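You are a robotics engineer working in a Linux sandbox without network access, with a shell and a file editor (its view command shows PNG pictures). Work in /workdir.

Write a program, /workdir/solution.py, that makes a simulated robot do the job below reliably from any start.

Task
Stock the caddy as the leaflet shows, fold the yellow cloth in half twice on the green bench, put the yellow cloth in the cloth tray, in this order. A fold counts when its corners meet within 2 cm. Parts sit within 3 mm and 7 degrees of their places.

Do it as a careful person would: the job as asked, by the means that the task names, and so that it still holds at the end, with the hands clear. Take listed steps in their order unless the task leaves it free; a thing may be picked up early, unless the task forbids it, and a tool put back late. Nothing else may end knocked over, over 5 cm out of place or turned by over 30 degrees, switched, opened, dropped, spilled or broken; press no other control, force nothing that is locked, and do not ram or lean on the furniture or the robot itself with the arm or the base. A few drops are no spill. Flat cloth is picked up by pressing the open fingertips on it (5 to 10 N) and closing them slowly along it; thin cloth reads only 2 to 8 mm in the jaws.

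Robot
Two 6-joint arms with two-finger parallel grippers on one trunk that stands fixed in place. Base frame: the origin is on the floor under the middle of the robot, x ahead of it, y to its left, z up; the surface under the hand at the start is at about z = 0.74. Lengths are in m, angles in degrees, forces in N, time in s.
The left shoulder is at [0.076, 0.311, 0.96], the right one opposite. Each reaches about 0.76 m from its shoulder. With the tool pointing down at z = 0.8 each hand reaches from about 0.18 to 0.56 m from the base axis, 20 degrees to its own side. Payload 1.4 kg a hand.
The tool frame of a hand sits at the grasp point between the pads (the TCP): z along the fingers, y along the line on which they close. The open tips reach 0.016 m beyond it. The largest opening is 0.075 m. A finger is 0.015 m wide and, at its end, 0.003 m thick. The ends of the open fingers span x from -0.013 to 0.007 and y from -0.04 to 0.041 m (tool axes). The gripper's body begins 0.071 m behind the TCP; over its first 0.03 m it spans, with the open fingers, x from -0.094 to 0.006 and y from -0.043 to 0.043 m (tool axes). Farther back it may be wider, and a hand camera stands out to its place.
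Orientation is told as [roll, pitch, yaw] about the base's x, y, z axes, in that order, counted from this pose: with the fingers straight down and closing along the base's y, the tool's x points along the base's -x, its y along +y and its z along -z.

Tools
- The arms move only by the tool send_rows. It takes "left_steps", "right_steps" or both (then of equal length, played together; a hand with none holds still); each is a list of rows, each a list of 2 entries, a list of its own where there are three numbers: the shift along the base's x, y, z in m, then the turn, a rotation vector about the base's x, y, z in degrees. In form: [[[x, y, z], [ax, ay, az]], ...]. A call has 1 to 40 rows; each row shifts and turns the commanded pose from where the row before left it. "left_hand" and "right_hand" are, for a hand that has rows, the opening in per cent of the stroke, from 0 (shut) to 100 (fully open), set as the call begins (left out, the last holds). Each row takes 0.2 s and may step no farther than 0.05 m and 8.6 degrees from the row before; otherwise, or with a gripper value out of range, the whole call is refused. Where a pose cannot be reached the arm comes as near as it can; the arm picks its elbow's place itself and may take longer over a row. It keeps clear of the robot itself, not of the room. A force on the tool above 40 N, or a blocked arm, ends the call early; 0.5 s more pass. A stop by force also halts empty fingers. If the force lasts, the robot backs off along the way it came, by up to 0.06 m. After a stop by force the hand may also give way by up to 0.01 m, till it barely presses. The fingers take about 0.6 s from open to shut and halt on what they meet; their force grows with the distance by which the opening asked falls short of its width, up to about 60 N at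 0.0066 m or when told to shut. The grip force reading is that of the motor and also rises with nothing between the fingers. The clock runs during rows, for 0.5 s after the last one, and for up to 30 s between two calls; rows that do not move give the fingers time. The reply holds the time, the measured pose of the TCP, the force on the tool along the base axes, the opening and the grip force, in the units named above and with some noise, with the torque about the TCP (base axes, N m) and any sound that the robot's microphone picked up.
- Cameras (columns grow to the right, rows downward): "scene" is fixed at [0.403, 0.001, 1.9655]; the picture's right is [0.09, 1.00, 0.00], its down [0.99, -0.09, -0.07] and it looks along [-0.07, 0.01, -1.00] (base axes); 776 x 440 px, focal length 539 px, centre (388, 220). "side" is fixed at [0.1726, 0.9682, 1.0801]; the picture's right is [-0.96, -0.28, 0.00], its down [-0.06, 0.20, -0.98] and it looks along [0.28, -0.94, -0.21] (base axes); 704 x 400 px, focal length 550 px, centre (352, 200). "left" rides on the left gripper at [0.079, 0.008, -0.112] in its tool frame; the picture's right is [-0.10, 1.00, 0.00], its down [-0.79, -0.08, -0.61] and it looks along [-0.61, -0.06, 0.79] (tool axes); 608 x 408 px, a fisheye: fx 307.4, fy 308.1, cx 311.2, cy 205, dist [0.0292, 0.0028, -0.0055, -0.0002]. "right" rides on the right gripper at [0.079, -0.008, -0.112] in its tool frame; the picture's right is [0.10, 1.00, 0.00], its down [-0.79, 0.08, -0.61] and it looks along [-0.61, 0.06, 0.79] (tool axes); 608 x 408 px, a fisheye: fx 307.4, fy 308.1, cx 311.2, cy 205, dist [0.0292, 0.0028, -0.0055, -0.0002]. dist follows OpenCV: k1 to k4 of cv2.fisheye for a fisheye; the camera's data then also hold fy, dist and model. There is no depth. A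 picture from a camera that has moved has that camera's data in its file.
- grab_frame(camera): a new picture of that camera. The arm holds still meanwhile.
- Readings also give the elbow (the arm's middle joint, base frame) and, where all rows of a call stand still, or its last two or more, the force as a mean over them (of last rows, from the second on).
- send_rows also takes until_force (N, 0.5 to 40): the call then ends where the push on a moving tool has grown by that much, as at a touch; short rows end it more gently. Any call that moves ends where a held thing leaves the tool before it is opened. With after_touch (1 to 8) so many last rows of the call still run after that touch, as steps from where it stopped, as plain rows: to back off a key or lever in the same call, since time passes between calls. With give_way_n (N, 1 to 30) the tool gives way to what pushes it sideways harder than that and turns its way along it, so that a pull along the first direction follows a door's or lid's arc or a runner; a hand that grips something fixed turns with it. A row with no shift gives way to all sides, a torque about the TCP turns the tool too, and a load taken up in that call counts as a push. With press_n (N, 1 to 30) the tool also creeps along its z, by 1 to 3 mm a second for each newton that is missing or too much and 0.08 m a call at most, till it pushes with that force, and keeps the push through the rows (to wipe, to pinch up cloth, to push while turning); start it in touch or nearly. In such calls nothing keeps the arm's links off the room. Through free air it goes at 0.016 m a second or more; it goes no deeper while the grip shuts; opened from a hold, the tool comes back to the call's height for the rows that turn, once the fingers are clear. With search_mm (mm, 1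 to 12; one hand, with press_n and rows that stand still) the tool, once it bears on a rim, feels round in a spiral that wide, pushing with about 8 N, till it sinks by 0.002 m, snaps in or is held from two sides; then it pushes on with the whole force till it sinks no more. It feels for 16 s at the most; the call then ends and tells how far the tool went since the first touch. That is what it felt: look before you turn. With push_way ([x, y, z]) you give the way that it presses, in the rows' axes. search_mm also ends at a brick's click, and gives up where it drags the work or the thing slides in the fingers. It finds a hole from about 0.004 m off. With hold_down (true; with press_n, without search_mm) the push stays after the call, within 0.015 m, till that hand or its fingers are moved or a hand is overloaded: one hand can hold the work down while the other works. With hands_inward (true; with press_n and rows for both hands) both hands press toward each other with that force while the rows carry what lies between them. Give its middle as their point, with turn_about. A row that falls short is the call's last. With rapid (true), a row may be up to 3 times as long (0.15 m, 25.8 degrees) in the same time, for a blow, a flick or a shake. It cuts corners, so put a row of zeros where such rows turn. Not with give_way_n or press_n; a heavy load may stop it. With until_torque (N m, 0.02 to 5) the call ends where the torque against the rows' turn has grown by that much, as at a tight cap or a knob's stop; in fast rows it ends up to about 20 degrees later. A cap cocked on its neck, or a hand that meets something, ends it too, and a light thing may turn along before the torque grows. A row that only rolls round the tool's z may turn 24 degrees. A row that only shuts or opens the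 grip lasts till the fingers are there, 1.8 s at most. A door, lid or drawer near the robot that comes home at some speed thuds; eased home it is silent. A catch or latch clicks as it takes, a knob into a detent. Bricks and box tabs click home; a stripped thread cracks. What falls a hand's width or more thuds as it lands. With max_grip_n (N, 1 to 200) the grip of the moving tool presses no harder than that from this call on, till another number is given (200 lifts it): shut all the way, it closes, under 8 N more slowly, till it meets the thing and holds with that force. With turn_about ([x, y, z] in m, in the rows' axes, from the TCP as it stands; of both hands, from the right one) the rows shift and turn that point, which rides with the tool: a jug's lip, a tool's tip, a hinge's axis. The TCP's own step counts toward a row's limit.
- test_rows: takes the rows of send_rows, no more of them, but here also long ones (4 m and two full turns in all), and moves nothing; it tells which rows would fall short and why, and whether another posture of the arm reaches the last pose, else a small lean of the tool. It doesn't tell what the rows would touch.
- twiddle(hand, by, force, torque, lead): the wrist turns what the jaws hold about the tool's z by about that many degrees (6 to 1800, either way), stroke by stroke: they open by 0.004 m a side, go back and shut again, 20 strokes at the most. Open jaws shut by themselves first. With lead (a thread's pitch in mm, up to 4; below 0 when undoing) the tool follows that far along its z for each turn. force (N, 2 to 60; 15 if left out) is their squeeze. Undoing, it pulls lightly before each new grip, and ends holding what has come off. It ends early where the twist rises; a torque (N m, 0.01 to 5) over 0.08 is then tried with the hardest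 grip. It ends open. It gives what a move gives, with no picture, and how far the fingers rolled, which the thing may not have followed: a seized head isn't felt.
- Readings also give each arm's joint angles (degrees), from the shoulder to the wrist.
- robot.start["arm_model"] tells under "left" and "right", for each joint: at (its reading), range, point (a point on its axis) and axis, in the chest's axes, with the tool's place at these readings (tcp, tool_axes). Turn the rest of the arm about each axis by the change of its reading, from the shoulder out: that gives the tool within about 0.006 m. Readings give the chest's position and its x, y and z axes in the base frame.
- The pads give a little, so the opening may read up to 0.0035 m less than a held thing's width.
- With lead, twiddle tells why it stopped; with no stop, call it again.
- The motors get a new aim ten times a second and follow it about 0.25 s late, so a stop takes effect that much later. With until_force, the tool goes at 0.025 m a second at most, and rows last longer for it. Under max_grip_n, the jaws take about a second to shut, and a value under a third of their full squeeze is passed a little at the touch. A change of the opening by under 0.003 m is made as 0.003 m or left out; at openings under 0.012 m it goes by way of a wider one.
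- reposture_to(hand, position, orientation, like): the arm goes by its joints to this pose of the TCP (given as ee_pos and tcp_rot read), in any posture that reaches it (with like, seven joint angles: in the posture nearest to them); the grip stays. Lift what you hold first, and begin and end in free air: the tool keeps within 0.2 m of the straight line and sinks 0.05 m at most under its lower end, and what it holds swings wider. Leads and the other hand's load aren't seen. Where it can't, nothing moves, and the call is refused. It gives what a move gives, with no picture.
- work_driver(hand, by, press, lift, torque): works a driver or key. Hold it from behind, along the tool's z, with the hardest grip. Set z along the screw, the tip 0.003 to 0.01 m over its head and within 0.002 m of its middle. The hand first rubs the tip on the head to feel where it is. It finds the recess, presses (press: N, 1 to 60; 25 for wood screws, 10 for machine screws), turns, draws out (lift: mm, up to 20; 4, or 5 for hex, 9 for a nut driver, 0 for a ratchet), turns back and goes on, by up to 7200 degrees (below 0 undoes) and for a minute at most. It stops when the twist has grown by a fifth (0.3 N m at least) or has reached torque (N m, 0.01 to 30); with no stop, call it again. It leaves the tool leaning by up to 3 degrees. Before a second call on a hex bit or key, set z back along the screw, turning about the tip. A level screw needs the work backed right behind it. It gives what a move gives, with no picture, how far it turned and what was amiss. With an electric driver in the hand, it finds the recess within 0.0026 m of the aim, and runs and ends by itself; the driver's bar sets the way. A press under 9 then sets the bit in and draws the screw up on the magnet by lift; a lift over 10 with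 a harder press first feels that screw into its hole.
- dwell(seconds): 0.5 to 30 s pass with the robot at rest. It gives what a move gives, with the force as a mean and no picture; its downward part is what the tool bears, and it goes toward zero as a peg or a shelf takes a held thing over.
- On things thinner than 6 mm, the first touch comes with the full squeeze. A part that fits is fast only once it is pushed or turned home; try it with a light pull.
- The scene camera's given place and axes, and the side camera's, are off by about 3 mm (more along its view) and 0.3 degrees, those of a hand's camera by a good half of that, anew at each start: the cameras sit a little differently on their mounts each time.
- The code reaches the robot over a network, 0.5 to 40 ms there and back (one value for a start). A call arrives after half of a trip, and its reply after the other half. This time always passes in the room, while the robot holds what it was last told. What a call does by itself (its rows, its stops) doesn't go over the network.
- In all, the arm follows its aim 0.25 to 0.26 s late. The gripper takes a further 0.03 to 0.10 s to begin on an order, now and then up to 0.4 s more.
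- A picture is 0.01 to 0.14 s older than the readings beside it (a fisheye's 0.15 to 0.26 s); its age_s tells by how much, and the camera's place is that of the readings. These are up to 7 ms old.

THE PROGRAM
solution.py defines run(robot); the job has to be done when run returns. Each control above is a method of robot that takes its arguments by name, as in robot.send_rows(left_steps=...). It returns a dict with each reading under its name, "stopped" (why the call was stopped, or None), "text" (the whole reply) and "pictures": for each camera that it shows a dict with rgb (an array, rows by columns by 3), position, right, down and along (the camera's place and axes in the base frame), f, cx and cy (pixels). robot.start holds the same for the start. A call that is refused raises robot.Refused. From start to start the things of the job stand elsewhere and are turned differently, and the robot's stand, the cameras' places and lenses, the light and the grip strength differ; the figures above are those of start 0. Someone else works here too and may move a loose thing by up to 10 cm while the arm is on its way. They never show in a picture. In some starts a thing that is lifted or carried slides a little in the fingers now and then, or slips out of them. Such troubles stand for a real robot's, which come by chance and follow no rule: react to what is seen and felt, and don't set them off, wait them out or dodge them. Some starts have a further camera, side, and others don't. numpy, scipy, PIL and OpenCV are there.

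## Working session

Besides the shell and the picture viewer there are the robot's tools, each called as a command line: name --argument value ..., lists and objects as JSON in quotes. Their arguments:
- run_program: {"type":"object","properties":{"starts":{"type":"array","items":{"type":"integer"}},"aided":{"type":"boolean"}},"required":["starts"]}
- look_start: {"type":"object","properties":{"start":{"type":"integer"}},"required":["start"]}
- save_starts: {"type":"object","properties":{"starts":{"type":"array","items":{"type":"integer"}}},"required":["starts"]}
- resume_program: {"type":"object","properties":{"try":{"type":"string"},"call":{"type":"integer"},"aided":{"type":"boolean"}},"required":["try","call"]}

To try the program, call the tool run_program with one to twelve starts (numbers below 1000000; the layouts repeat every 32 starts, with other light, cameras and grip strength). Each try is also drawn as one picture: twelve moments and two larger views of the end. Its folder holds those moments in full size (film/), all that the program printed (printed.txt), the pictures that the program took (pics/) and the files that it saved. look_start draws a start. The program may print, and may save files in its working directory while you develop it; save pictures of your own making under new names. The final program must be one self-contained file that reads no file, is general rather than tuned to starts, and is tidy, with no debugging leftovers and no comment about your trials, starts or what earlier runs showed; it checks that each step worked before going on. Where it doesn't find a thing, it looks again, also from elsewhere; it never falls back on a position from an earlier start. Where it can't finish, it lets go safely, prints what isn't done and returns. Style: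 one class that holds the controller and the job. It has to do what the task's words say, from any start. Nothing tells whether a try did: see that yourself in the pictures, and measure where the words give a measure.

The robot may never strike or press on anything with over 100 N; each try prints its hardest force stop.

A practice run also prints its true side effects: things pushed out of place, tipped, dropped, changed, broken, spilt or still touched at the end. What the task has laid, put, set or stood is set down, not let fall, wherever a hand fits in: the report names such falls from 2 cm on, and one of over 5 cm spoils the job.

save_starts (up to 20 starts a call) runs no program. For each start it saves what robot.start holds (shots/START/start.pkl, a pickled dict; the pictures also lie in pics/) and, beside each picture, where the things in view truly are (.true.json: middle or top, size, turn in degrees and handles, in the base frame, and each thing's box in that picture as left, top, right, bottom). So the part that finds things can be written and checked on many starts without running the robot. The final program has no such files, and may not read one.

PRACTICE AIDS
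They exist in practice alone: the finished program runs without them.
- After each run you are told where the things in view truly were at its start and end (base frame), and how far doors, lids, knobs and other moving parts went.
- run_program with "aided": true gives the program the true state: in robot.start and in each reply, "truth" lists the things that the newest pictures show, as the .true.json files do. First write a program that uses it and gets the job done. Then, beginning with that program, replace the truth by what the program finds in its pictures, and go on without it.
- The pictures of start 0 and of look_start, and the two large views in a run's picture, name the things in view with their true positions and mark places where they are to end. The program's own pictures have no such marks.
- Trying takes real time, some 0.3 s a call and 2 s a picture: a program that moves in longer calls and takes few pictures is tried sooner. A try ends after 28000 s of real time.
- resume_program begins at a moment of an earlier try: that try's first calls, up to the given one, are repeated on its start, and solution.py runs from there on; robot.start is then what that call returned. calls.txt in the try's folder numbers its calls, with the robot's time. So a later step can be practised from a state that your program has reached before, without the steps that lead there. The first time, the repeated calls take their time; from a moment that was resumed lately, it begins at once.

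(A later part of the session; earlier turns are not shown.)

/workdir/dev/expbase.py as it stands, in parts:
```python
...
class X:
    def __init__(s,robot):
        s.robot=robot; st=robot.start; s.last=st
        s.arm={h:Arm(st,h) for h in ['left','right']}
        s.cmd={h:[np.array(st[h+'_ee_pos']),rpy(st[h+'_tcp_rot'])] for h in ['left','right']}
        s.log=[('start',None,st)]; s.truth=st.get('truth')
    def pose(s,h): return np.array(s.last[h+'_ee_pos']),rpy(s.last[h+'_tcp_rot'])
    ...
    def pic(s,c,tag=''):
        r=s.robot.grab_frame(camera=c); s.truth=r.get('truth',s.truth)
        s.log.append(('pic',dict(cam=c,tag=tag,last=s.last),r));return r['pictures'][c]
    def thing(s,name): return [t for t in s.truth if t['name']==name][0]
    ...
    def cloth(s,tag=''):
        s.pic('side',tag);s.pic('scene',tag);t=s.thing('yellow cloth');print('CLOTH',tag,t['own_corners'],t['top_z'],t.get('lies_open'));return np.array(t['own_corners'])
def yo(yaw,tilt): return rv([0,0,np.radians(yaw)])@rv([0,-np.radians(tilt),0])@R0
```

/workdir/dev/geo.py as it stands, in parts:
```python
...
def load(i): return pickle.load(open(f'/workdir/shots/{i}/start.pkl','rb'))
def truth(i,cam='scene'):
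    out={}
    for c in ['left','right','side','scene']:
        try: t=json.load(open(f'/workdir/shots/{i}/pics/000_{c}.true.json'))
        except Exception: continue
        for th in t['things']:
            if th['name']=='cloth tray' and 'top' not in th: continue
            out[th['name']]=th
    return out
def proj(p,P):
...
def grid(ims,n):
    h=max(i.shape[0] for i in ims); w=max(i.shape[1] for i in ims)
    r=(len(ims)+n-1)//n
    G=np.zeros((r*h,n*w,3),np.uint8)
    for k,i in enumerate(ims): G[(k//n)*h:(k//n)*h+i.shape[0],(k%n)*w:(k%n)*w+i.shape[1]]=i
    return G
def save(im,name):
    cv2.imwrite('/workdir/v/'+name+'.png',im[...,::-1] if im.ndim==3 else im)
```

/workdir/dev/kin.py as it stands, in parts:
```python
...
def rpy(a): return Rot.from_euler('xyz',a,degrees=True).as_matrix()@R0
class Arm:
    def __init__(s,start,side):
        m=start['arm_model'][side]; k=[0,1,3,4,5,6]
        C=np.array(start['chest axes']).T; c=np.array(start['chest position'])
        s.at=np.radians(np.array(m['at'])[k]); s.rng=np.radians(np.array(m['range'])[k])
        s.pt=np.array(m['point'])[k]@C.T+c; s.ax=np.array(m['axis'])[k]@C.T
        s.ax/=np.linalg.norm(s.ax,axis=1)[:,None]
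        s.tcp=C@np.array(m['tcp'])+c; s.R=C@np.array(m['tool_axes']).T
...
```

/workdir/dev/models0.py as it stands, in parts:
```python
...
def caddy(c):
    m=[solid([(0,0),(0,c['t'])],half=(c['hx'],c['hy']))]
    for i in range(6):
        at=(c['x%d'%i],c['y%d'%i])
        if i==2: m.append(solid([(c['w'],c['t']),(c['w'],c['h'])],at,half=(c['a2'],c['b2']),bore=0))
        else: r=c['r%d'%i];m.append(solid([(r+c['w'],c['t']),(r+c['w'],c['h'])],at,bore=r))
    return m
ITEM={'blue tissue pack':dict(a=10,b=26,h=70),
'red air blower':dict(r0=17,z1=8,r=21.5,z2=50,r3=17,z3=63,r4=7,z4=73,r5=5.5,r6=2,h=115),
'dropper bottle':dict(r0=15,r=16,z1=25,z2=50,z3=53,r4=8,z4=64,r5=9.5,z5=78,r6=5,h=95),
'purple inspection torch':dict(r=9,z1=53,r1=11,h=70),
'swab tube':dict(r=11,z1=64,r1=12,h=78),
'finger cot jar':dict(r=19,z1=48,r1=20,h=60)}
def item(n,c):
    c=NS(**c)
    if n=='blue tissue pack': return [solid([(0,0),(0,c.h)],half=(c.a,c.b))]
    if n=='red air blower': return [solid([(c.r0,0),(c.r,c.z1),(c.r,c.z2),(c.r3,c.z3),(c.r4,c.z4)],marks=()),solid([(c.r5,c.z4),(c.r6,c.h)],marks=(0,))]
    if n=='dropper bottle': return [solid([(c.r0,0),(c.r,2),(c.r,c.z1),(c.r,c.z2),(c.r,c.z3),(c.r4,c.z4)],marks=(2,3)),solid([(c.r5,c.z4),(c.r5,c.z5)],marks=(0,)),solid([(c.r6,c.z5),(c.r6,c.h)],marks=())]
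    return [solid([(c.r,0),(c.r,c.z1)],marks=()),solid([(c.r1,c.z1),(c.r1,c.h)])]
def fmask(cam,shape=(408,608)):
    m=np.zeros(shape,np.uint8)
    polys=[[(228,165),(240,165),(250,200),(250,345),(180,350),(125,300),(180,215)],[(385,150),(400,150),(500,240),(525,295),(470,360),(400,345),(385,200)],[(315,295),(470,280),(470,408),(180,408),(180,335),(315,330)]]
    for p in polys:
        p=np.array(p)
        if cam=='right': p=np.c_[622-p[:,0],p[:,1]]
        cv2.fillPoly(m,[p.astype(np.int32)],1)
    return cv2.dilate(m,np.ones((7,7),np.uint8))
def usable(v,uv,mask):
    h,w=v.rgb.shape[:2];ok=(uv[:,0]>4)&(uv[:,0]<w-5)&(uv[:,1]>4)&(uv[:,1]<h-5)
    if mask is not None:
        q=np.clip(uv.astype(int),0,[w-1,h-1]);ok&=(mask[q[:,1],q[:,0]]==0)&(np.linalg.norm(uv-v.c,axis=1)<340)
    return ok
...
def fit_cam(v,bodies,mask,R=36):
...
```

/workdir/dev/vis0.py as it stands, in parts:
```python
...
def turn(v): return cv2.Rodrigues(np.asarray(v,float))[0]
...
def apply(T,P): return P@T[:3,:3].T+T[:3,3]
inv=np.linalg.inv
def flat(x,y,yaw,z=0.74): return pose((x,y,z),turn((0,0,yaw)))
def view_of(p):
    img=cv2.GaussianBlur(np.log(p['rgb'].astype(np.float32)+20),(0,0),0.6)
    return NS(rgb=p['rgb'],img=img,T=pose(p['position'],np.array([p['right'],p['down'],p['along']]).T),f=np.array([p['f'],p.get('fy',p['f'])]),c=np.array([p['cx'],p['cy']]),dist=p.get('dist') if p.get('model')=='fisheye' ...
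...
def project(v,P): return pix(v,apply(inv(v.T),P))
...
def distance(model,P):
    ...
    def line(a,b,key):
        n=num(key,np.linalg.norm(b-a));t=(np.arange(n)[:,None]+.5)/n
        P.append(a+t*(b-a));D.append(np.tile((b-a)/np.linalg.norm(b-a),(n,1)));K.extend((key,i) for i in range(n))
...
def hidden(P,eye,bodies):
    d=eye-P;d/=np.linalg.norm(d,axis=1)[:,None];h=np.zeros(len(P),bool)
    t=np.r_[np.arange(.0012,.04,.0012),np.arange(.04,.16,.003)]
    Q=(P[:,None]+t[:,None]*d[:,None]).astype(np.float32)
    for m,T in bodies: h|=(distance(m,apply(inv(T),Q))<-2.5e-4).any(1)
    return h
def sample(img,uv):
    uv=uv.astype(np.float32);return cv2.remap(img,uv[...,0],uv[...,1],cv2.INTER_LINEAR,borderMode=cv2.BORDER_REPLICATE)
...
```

```bash
cd /workdir/dev; python3 - <<'E'
from geo import *
from models0 import *
from kin import *
log=pickle.load(open('../runs/004_start0/log.pkl','rb'))
ims=[]
for i in (9,11):
    im=log[i]['pictures']['left']['rgb'];im=(255*(im/255.)**.45).astype(np.uint8)
    im=cv2.resize(im[130:408,100:540],None,fx=2.5,fy=2.5,interpolation=cv2.INTER_CUBIC)
    for u in range(100,540,20): cv2.putText(im,str(u),(int((u-100)*2.5)-10,10),0,.35,(255,255,0),1);cv2.line(im,(int((u-100)*2.5),10),(int((u-100)*2.5),18),(255,255,0),1)
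    for u in range(140,408,20): cv2.putText(im,str(u),(0,int((u-130)*2.5)+4),0,.35,(255,255,0),1)
    ims.append(im)
save(grid(ims,1),'a')
# side silhouettes rectified into the tool's x-z plane
ims=[]
for i,h in [(0,'left'),(24,'left'),(19,'left'),(7,'left')]:
    s=load(i);p=s['pictures']['side'];T=pose(s[h+'_ee_pos'],rpy(s[h+'_tcp_rot']))
    U,V=np.meshgrid(np.arange(-240,240)*0.0005,np.arange(-400,60)*0.0005)
    Q=np.stack([U,0*U,V],-1) if i!=7 else np.stack([0*U,U,V],-1)
    q=proj(p,apply(T,Q)).astype(np.float32);im=cv2.remap(p['rgb'],q[...,0],q[...,1],cv2.INTER_CUBIC);im=(255*(im/255.)**.45).astype(np.uint8)
    for a in range(-120,120,20): cv2.line(im,(240+2*a,0),(240+2*a,460),(255,255,0) if a==0 else (90,140,140),1)
    for a in range(-200,30,20): cv2.line(im,(0,400+2*a),(480,400+2*a),(255,255,0) if a==0 else (90,140,140),1)
    print(i,apply(inv(T),p['position']));ims.append(im)
save(grid(ims,2),'b')
E
```

```text
0 [ 0.08270336  0.50016732 -0.05535586]
24 [ 0.20140074  0.39293778 -0.04159719]
19 [ 0.01156604  0.44706016 -0.14738074]
7 [ 0.58743433  0.14675192 -0.11628238]
```

View /workdir/v/a.png

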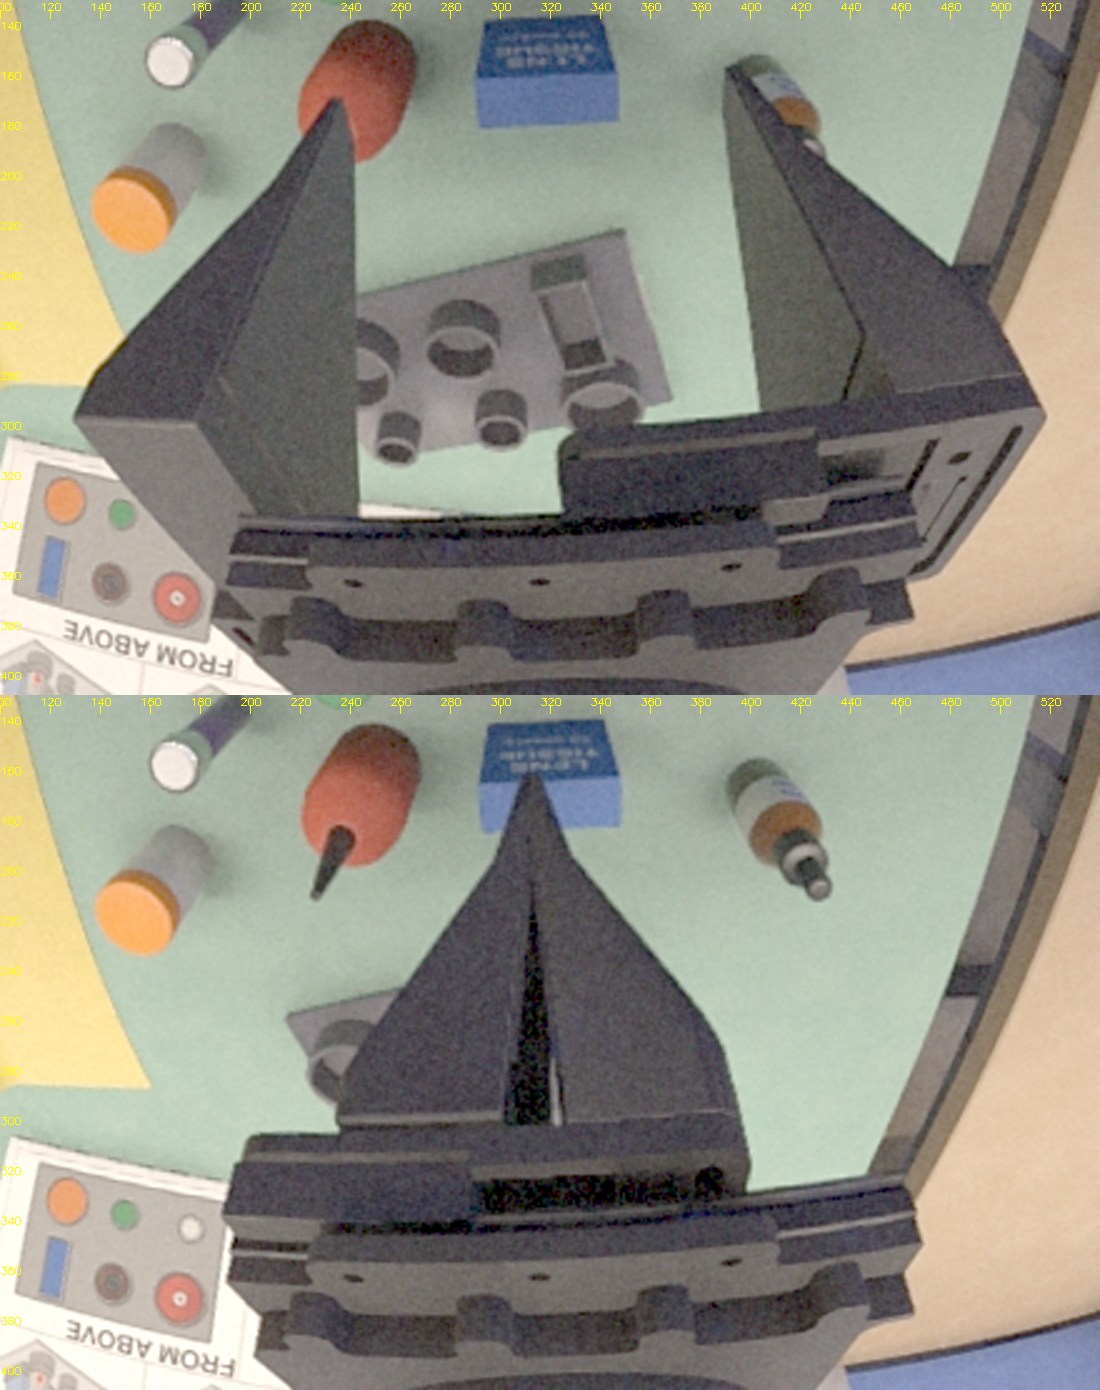

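View /workdir/v/b.png

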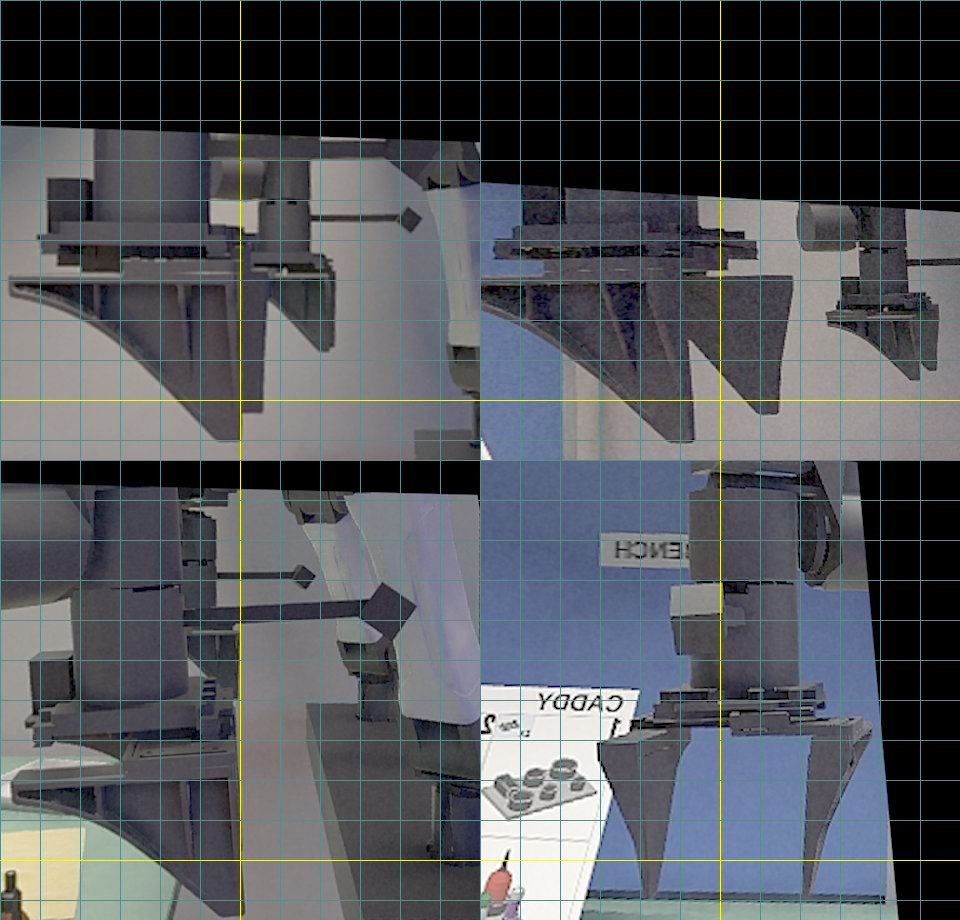

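```bash
cd /workdir/dev; cat > akin.py <<'E'
import numpy as np,cv2
from vis0 import *
def rx(a): c,s=np.cos(a),np.sin(a);return np.array([[1,0,0],[0,c,-s],[0,s,c]])
def ry(a): c,s=np.cos(a),np.sin(a);return np.array([[c,0,s],[0,1,0],[-s,0,c]])
def rz(a): c,s=np.cos(a),np.sin(a);return np.array([[c,-s,0],[s,c,0],[0,0,1]])
BASE={'left':np.array([.06,.3,.96]),'right':np.array([.06,-.3,.96])}
TOOL=ry(np.pi/2)
def fk(h,q):
    A=rz(q[0]);p=BASE[h]+A@(np.array([.02,0,0])+ry(q[1])@[0,0,.264]+ry(q[1]+q[2])@[.245,0,.06]+ry(q[1:4].sum())@[.0739,0,0])
    R=A@ry(q[1:4].sum())@rz(q[4])@rx(q[5])@TOOL
    return pose(p+R@[.044,0,.1663],R)
def ik(h,T):
    R=T[:3,:3];w=T[:3,3]-R@[.044,0,.1663]-BASE[h];q0=np.arctan2(w[1],w[0]);R=rz(-q0)@R@TOOL.T
    pitch=np.arctan2(-R[2,0],R[0,0]);q4=np.arcsin(R[1,0]);q5=np.arctan2(-R[1,2],R[1,1])
    x=np.hypot(w[0],w[1])-.02-.0739*np.cos(pitch);z=w[2]+.0739*np.sin(pitch);l=np.hypot(.245,.06)
    c=(x*x+z*z-.264**2-l*l)/(2*.264*l)
    if abs(c)>1: return None
    b=np.arccos(c);q1=np.arctan2(x,z)-np.arctan2(l*np.sin(b),.264+l*c);q2=b-np.arctan2(.245,.06)
    return np.array([q0,q1,q2,pitch-q1-q2,q4,q5])
E
cat > armfit2.py <<'E'
from akin import *;import pickle
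from kin import rpy
np.set_printoptions(precision=2,suppress=True,linewidth=200,formatter={'float':lambda x:'%6.2f'%x})
V,PAR=pickle.load(open('V1.pkl','rb'))
log=pickle.load(open('../runs/005_start0/log.pkl','rb'))
def twist(A,B): return np.r_[A[:3,3]-B[:3,3],Rot.from_matrix(A[:3,:3]@B[:3,:3].T).as_rotvec()]
h='left';S={};link=None;mx=0
for k,m,r in log:
    if k in('go','start'):
        T=pose(r[h+'_ee_pos'],rpy(r[h+'_tcp_rot']));q=ik(h,T);hw=np.radians(.35)
        mx=max(mx,np.abs(np.degrees(q)*[-1,1,1,1,1,-1]+[0,0,90,0,90,0]-np.array(r[h+'_joint angles'])[[0,1,3,4,5,6]]).max())
        link=q if link is None else np.clip(link,q-hw,q+hw);S[r['time']]=(link-q)/hw
print('ik vs readings',mx)
def grav(q):
    T=fk(h,q);com=apply(T,np.array([-.035,0,-.1]));out=[]
    for i in range(6):
        d=np.zeros(6);d[i]=1e-4;out.append(-(apply(fk(h,q+d),np.array([-.035,0,-.1]))-com)[2]/1e-4)
    return np.array(out)
rows=[];ys=[]
for v in V:
    if v.cam!=h: continue
    tool=pose(v.last[h+'_ee_pos'],rpy(v.last[h+'_tcp_rot']));tt=v.T@inv(v.T0)@tool;q=ik(h,tool)
    J=np.stack([twist(fk(h,q+1e-5*e),tool)/1e-5 for e in np.eye(6)],1)
    M=np.stack([twist(tool@pose(1e-5*e[:3],turn(1e-5*e[3:])),tool)/1e-5 for e in np.eye(6)],1)
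    rows.append(np.c_[J,J*S[v.last['time']],J*grav(q),M,np.eye(6)[:,:3]]);ys.append(twist(tt,tool))
A=np.concatenate(rows);y=np.concatenate(ys);w=np.tile([1/.0007]*3+[1/.002]*3,len(rows))
d=np.radians(1)
for name,sg in [('off',[2*d]*6+[0]*6+[0]*6+[0]*6+[.002]*3),('off+play',[2*d]*6+[.5*d]*6+[0]*6+[0]*6+[.002]*3),('off+play+mount',[2*d]*6+[.5*d]*6+[0]*6+[.002]*3+[.2*d]*3+[.002]*3),('all',[2*d]*6+[.5*d]*6+[3*d]*4+[10*d]*2+[.002]*3+[.2*d]*3+[.002]*3)]:
    sg=np.maximum(sg,1e-9);x=np.linalg.solve((A.T*w**2)@A+np.diag(1/sg**2),(A.T*w**2)@y);e=(y-A@x).reshape(-1,6)
    print(name,'rms mm',1000*e[:,:3].std(0),'deg',np.degrees(e[:,3:].std(0)));print('   off',np.degrees(x[:6]),'play',np.degrees(x[6:12]),'sag',np.degrees(x[12:18]),'\n   mount',1000*x[18:21],np.degrees(x[21:24]),'base',1000*x[24:])
E
python3 armfit2.py
```

```text
ik vs readings 0.19781081428480718
off rms mm [  1.54   1.66   1.37] deg [  0.29   0.43   0.46]
   off [  0.58  -0.30   0.36   0.82  -1.44  -0.22] play [  0.00   0.00  -0.00   0.00   0.00   0.00] sag [  0.00   0.00   0.00   0.00   0.00   0.00] 
   mount [  0.00   0.00  -0.00] [ -0.00  -0.00  -0.00] base [  5.06   0.53   3.09]
off+play rms mm [  1.19   0.88   0.95] deg [  0.26   0.31   0.25]
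   off [  0.33   0.14   0.05   0.71  -1.44  -0.36] play [  0.32   0.28   0.23   0.21   0.13   0.27] sag [  0.00   0.00   0.00   0.00   0.00   0.00] 
   mount [ -0.00  -0.00  -0.00] [ -0.00  -0.00   0.00] base [  3.60   1.60   4.18]
off+play+mount rms mm [  0.72   0.83   0.86] deg [  0.16   0.31   0.26]
   off [  0.37   0.29  -0.28   1.22  -1.55  -0.32] play [  0.33   0.25   0.21   0.21   0.02   0.27] sag [  0.00   0.00   0.00   0.00   0.00   0.00] 
   mount [ -0.52  -1.15  -3.92] [ -0.11  -0.40   0.01] base [  4.46   2.50  -0.11]
all rms mm [  0.75   0.83   0.78] deg [  0.16   0.24   0.25]
   off [  0.39  -0.48  -0.81   1.22  -1.58  -0.30] play [  0.33   0.21   0.17   0.20   0.01   0.26] sag [  0.00   1.35   2.05   4.46  26.59  18.43] 
   mount [ -0.05  -1.01  -1.31] [ -0.13  -0.18   0.00] base [  4.46   2.27   1.19]
```

```bash
cd /workdir/dev; cat > col.py <<'E'
from models0 import *; import geo,pickle
V,PAR=pickle.load(open('V1.pkl','rb'))
PARTS={'blue tissue pack':[('blue',3,67),('bluetop',70,70)],'red air blower':[('red',8,68),('black',80,95)],'dropper bottle':[('brown',5,22),('label',28,48),('brown',53,60),('black',66,76)],'purple inspection torch':[('purple',5,50),('metal',56,68),('lens',70,70)],'swab tube':[('clear',5,30),('label',40,60),('cap',66,76),('captop',78,78)],'finger cot jar':[('jar',5,45),('orange',52,58),('orange',60,60)]}
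S={};rng=np.random.default_rng(0);REF=[]
for i in range(32):
    s=geo.load(i);tr=geo.truth(i)
    B={n:((caddy(c) if n=='caddy' else item(n,c)),flat(*tr[n]['centre'][:2],np.radians(tr[n]['yaw']))) for n,c in PAR.items()};bodies=list(B.values())
    for cam in ['scene','left','right']:
        v=view_of(s['pictures'][cam]);mask=None if cam=='scene' else fmask(cam)
        try: res=fit_cam(v,bodies,mask,R=36 if cam!='scene' else 8)
        except Exception: continue
        if res[0]<.55 or res[2]<100: continue
        L=np.log(cv2.GaussianBlur(v.rgb.astype(np.float32),(0,0),.8)+8);F=np.stack([L[...,0]-L[...,1],L[...,2]-L[...,1],L.mean(2)],-1)
        g=(F[...,0]<-.12)&(F[...,1]<0)&(F[...,2]>3.5);ref=np.median(F[g],0);REF.append(ref)
        w=cv2.GaussianBlur(g.astype(np.float32),(0,0),25)+1e-3;loc=(cv2.GaussianBlur(g*F[...,2],(0,0),25)+1e-3*ref[2])/w
        F=F-ref;F[...,2]+=ref[2]-loc
        def add(lab,P):
            uv=project(v,P);ok=usable(v,uv,mask)
            for d in np.r_[np.eye(3),-np.eye(3)][:1]: ok&=~hidden(P,v.T[:3,3],bodies)
            if ok.sum()>2: S.setdefault(lab,[]).append(sample(F,uv[ok][None])[0])
        for n,parts in PARTS.items():
            m,T=B[n];e=apply(inv(T),v.T[:3,3]);phi=np.arctan2(e[1],e[0])
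            for lab,z0,z1 in parts:
                z=rng.uniform(z0,z1,30)/1000;a=phi+rng.uniform(-.7,.7,30);r=np.linspace(0,.03,120)
                Q=np.stack([r*np.cos(a)[:,None],r*np.sin(a)[:,None],z[:,None]-3e-4*(z0==z1)-3e-4+0*r],-1);R=r[(distance(m,Q)<0).sum(1)]
                if z0==z1: R=R*rng.uniform(0,.55,30);a=rng.uniform(0,6.3,30)
                elif np.hypot(*e[:2])<.35*e[2]: continue
                add(lab,apply(T,np.c_[R*np.cos(a),R*np.sin(a),z+2e-4]))
        add('caddy',apply(B['caddy'][1],np.c_[rng.uniform(-.09,.09,60),rng.uniform(-.055,.055,60),[.0115]*60]))
        t=tr['cloth tray'];add('tray',apply(flat(*t['top'][:2],np.radians(t['yaw'])),np.c_[rng.uniform(-.09,.09,(60,2)),[.004]*60]))
        add('cloth',np.array(tr['yellow cloth']['centre'])+np.c_[rng.uniform(-.1,.1,(60,2)),[0]*60])
        S.setdefault('bench',[]).append(F[g][::300])
np.set_printoptions(precision=2,suppress=True)
REF=np.array(REF);print(len(REF),'ref',np.percentile(REF,[0,5,50,95,100],axis=0).T)
im=np.full((700,1000,3),255,np.uint8)
for k,(lab,l) in enumerate(S.items()):
    X=np.concatenate(l);p=np.percentile(X,[10,50,90],axis=0);print('%8s'%lab,len(l),p[:,0],p[:,1],p[:,2])
    c=tuple(int(x) for x in cv2.cvtColor(np.uint8([[[k*37%180,255,200]]]),cv2.COLOR_HSV2RGB)[0,0])
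    for x in X[rng.choice(len(X),400)]: cv2.circle(im,(int(300+x[0]*300),int(350-x[1]*250)),1,c,-1)
    cv2.putText(im,lab,(int(300+p[1,0]*300),int(350-p[1,1]*250)),0,.5,(0,0,0),1)
geo.save(im,'a')
E
python3 col.py
```

```text
95 ref [[-0.27 -0.25 -0.2  -0.16 -0.14]
 [-0.39 -0.25 -0.18 -0.13 -0.11]
 [ 4.35  4.55  4.72  4.93  5.07]]
 bluetop 81 [-0.18 -0.15 -0.05] [0.52 0.68 0.71] [-0.36 -0.1  -0.01]
    lens 80 [0.2  0.24 0.25] [0.11 0.13 0.16] [0.5  0.66 0.75]
  captop 74 [-0.56 -0.35 -0.05] [-0.4  -0.29 -0.11] [-0.38 -0.15  0.13]
  orange 149 [0.67 0.8  0.89] [-0.86 -0.56 -0.22] [-0.83 -0.1   0.21]
   caddy 77 [0.22 0.24 0.26] [0.15 0.17 0.2 ] [-0.79 -0.59 -0.07]
    tray 89 [0.23 0.25 0.26] [0.1  0.11 0.12] [0.46 0.6  0.69]
   cloth 95 [0.31 0.37 0.39] [-0.79 -0.64 -0.32] [-0.08  0.14  0.38]
   bench 95 [-0.03  0.    0.03] [-0.02  0.    0.02] [-0.08  0.02  0.07]
    blue 67 [-0.33 -0.15  0.  ] [0.33 0.55 0.74] [-1.14 -0.82 -0.46]
     red 68 [0.78 1.1  1.23] [-0.23 -0.16 -0.  ] [-1.41 -1.05 -0.56]
   black 119 [0.12 0.29 0.82] [-0.11  0.01  0.12] [-1.65 -1.41 -0.97]
   brown 130 [0.06 0.42 0.73] [-0.39 -0.17 -0.04] [-1.38 -1.06 -0.76]
   label 130 [0.11 0.19 0.31] [-0.06  0.05  0.21] [-0.71 -0.19  0.03]
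  purple 67 [0.11 0.3  0.49] [0.19 0.49 0.72] [-1.15 -0.89 -0.69]
   metal 63 [-0.03  0.04  0.17] [-0.01  0.03  0.13] [-0.47 -0.3   0.03]
   clear 67 [-0.02  0.05  0.13] [-0.04  0.01  0.15] [-0.69 -0.45 -0.27]
     cap 61 [-0.55 -0.41 -0.17] [-0.43 -0.31 -0.16] [-1.04 -0.82 -0.61]
     jar 66 [0.11 0.17 0.25] [0.   0.05 0.22] [-0.49 -0.28 -0.08]
```

View /workdir/v/a.png

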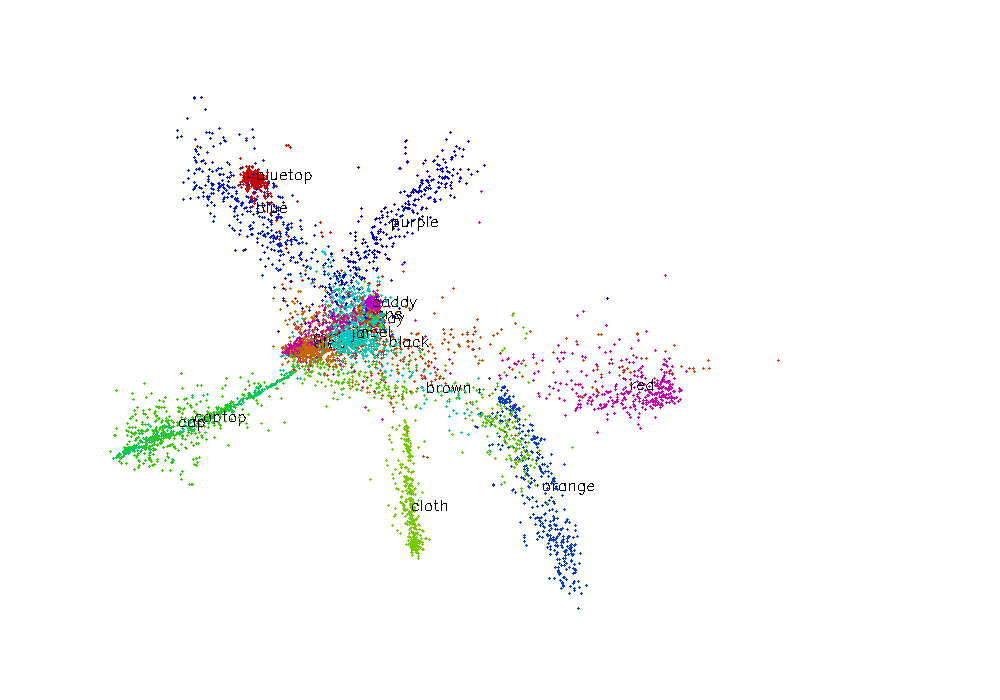

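```bash
cd /workdir; ls; ls dev runs; wc -l dev/*.py; cat dev/akin.py; cat dev/vis0.py
```

```text
dev
pics
runs
shots
solution.py
start0
v
dev:
V0.pkl
V1.pkl
akin.py
armfit.py
armfit2.py
ba.py
col.py
e1.py
e2.py
expbase.py
geo.py
kin.py
models0.py
mont.py
show.py
t1.py
vis0.py

runs:
003_start0
004_start0
005_start0
006_start0
   19 dev/akin.py
   15 dev/armfit.py
   30 dev/armfit2.py
   42 dev/ba.py
   41 dev/col.py
   26 dev/e1.py
   29 dev/e2.py
   56 dev/expbase.py
   34 dev/geo.py
   31 dev/kin.py
   57 dev/models0.py
   15 dev/mont.py
   20 dev/show.py
   15 dev/t1.py
   95 dev/vis0.py
  525 total
import numpy as np,cv2
from vis0 import *
def rx(a): c,s=np.cos(a),np.sin(a);return np.array([[1,0,0],[0,c,-s],[0,s,c]])
def ry(a): c,s=np.cos(a),np.sin(a);return np.array([[c,0,s],[0,1,0],[-s,0,c]])
def rz(a): c,s=np.cos(a),np.sin(a);return np.array([[c,-s,0],[s,c,0],[0,0,1]])
BASE={'left':np.array([.06,.3,.96]),'right':np.array([.06,-.3,.96])}
TOOL=ry(np.pi/2)
def fk(h,q):
    A=rz(q[0]);p=BASE[h]+A@(np.array([.02,0,0])+ry(q[1])@[0,0,.264]+ry(q[1]+q[2])@[.245,0,.06]+ry(q[1:4].sum())@[.0739,0,0])
    R=A@ry(q[1:4].sum())@rz(q[4])@rx(q[5])@TOOL
    return pose(p+R@[.044,0,.1663],R)
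def ik(h,T):
    R=T[:3,:3];w=T[:3,3]-R@[.044,0,.1663]-BASE[h];q0=np.arctan2(w[1],w[0]);R=rz(-q0)@R@TOOL.T
    pitch=np.arctan2(-R[2,0],R[0,0]);q4=np.arcsin(R[1,0]);q5=np.arctan2(-R[1,2],R[1,1])
    x=np.hypot(w[0],w[1])-.02-.0739*np.cos(pitch);z=w[2]+.0739*np.sin(pitch);l=np.hypot(.245,.06)
    c=(x*x+z*z-.264**2-l*l)/(2*.264*l)
    if abs(c)>1: return None
    b=np.arccos(c);q1=np.arctan2(x,z)-np.arctan2(l*np.sin(b),.264+l*c);q2=b-np.arctan2(.245,.06)
    return np.array([q0,q1,q2,pitch-q1-q2,q4,q5])
import numpy as np,cv2
from types import SimpleNamespace as NS
from scipy.spatial.transform import Rotation as Rot
def turn(v): return cv2.Rodrigues(np.asarray(v,float))[0]
def pose(p=(0,0,0),R=None):
    T=np.eye(4);T[:3,3]=p
    if R is not None:T[:3,:3]=R
    return T
def apply(T,P): return P@T[:3,:3].T+T[:3,3]
inv=np.linalg.inv
def flat(x,y,yaw,z=0.74): return pose((x,y,z),turn((0,0,yaw)))
def view_of(p):
    img=cv2.GaussianBlur(np.log(p['rgb'].astype(np.float32)+20),(0,0),0.6)
    return NS(rgb=p['rgb'],img=img,T=pose(p['position'],np.array([p['right'],p['down'],p['along']]).T),f=np.array([p['f'],p.get('fy',p['f'])]),c=np.array([p['cx'],p['cy']]),dist=p.get('dist') if p.get('model')=='fisheye' else None,pic=p)
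def pix(v,Q):
    if v.dist is None: return Q[...,:2]/np.maximum(Q[...,2:],1e-6)*v.f+v.c
    r=np.maximum(np.hypot(Q[...,0],Q[...,1]),1e-9);th=np.arctan2(r,Q[...,2]);t=th*th;k=v.dist
    return Q[...,:2]*(th*(1+t*(k[0]+t*(k[1]+t*(k[2]+t*k[3]))))/r)[...,None]*v.f+v.c
def project(v,P): return pix(v,apply(inv(v.T),P))
def solid(profile,at=(0,0),half=None,bore=None,marks=None):
    return NS(profile=np.array(profile,float)/1000,at=np.array(at,float)/1000,half=None if half is None else np.array(half,float)/1000,bore=None if bore is None else bore/1000,marks=marks)
def distance(model,P):
    d=np.full(P.shape[:-1],np.inf)
    for s in model:
        x=P[...,0]-s.at[0];y=P[...,1]-s.at[1];z=P[...,2]
        r=np.hypot(x,y) if s.half is None else np.maximum(abs(x)-s.half[0],abs(y)-s.half[1])
        e=r-np.interp(z,s.profile[:,1],s.profile[:,0])
        if s.bore is not None: e=np.maximum(e,s.bore-r)
        d=np.minimum(d,np.maximum(e,np.maximum(s.profile[0,1]-z,z-s.profile[-1,1])))
    return d
def edges(model,eye,step,count=None):
    P=[];D=[];K=[]
    def num(key,l):
        if count is None: return max(1,int(round(l/step)))
        return count.setdefault(key,max(1,int(round(l/step))))
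    def line(a,b,key):
        n=num(key,np.linalg.norm(b-a));t=(np.arange(n)[:,None]+.5)/n
        P.append(a+t*(b-a));D.append(np.tile((b-a)/np.linalg.norm(b-a),(n,1)));K.extend((key,i) for i in range(n))
    for si,s in enumerate(model):
        loops=[tuple(p) for p in s.profile]
        if s.bore is not None: loops+=[(s.bore,s.profile[-1,1]),(s.bore,s.profile[0,1])]
        if s.half is not None:
            sg=np.array([[1,1],[-1,1],[-1,-1],[1,-1]])
            C=[np.c_[s.at+sg*(s.half+r),[z]*4] for r,z in loops]
            for k,c in enumerate(C):
                for i in range(4):
                    line(c[i],c[i-1],(si,k,i))
                    if k%2: line(c[i],C[k-1][i],(si,k,i,'v'))
            continue
        e=eye[:2]-s.at;rho=np.hypot(*e);phi=np.arctan2(e[1],e[0])
        pr=np.r_[[[0,s.profile[0,1]]],s.profile,[[0,s.profile[-1,1]]]]
        nr=np.diff(pr[:,1]);nz=-np.diff(pr[:,0])
        for k,(r,z) in enumerate(loops):
            n=num((si,k),2*np.pi*r);a=np.arange(n)*2*np.pi/n;keep=np.ones(n,bool)
            if s.marks is not None and k not in s.marks:
                f=[nr[j]*(rho*np.cos(a-phi)-r)+nz[j]*(eye[2]-z) for j in (k,k+1)];keep=f[0]*f[1]<0
            a=a[keep];P.append(np.c_[s.at[0]+r*np.cos(a),s.at[1]+r*np.sin(a),np.full(len(a),z)]);D.append(np.c_[-np.sin(a),np.cos(a),0*a]);K.extend(((si,k),i) for i in np.flatnonzero(keep))
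        for k in range(1,len(pr)-2):
            if nr[k]<1e-3: continue
            c=(pr[k,0]-nz[k]*(eye[2]-pr[k,1])/nr[k])/rho
            if abs(c)<1:
                for sg in (-1,1):
                    a=phi+sg*np.arccos(c)
                    line(*[np.r_[s.at+r*np.array([np.cos(a),np.sin(a)]),z] for r,z in pr[k:k+2]],(si,k,sg,'s'))
    return np.concatenate(P),np.concatenate(D),K
def hidden(P,eye,bodies):
    d=eye-P;d/=np.linalg.norm(d,axis=1)[:,None];h=np.zeros(len(P),bool)
    t=np.r_[np.arange(.0012,.04,.0012),np.arange(.04,.16,.003)]
    Q=(P[:,None]+t[:,None]*d[:,None]).astype(np.float32)
    for m,T in bodies: h|=(distance(m,apply(inv(T),Q))<-2.5e-4).any(1)
    return h
def sample(img,uv):
    uv=uv.astype(np.float32);return cv2.remap(img,uv[...,0],uv[...,1],cv2.INTER_LINEAR,borderMode=cv2.BORDER_REPLICATE)
def profiles(v,uv,n,L):
    t=np.c_[-n[:,1],n[:,0]];s=np.arange(-L-1,L+1.01,.5)
    c=sum(sample(v.img,(uv+k*t)[:,None]+s[:,None]*n[:,None]) for k in (-1.5,0,1.5))/3
    g=(c[:,3:-1]-c[:,1:-3])
    m=g.mean(2,keepdims=True)
    return s[2:-2],np.sqrt(m[...,0]**2+3*((g-m)**2).sum(2))
def peaks(s,g,at,sigma):
    pk=np.zeros_like(g,bool);pk[:,1:-1]=(g[:,1:-1]>=g[:,:-2])&(g[:,1:-1]>g[:,2:])
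    w=g*g/(g*g+.04**2)
    sc=np.where(pk,w*np.exp(-.5*((s-at[:,None])/sigma)**2),0);j=np.clip(sc.argmax(1),1,len(s)-2);i=np.arange(len(g))
    a,b,c=g[i,j-1],g[i,j],g[i,j+1]
    return s[j]+np.clip(.25*(a-c)/np.minimum(a-2*b+c,-1e-9),-.25,.25),sc[i,j]
def normals(v,P,D):
    uv=project(v,P);t=project(v,P+1e-4*D)-uv;l=np.linalg.norm(t,axis=1)[:,None];t=t/np.maximum(l,1e-9)
    return uv,np.c_[-t[:,1],t[:,0]]
def shift_search(v,uv,n,R):
    gx=cv2.Sobel(v.img,-1,1,0)/8;gy=cv2.Sobel(v.img,-1,0,1)/8
    o=np.stack(np.meshgrid(*[np.arange(-R,R+1,1.5)]*2),-1).reshape(-1,2)
    q=uv[:,None]+o
    g=sample(gx,q)*n[:,:1,None]+sample(gy,q)*n[:,1:,None];m=g.mean(2,keepdims=True);g=m[...,0]**2+3*((g-m)**2).sum(2)
    sc=(g/(g+.04**2)).mean(0)
    return o[sc.argmax()],sc.max()
```

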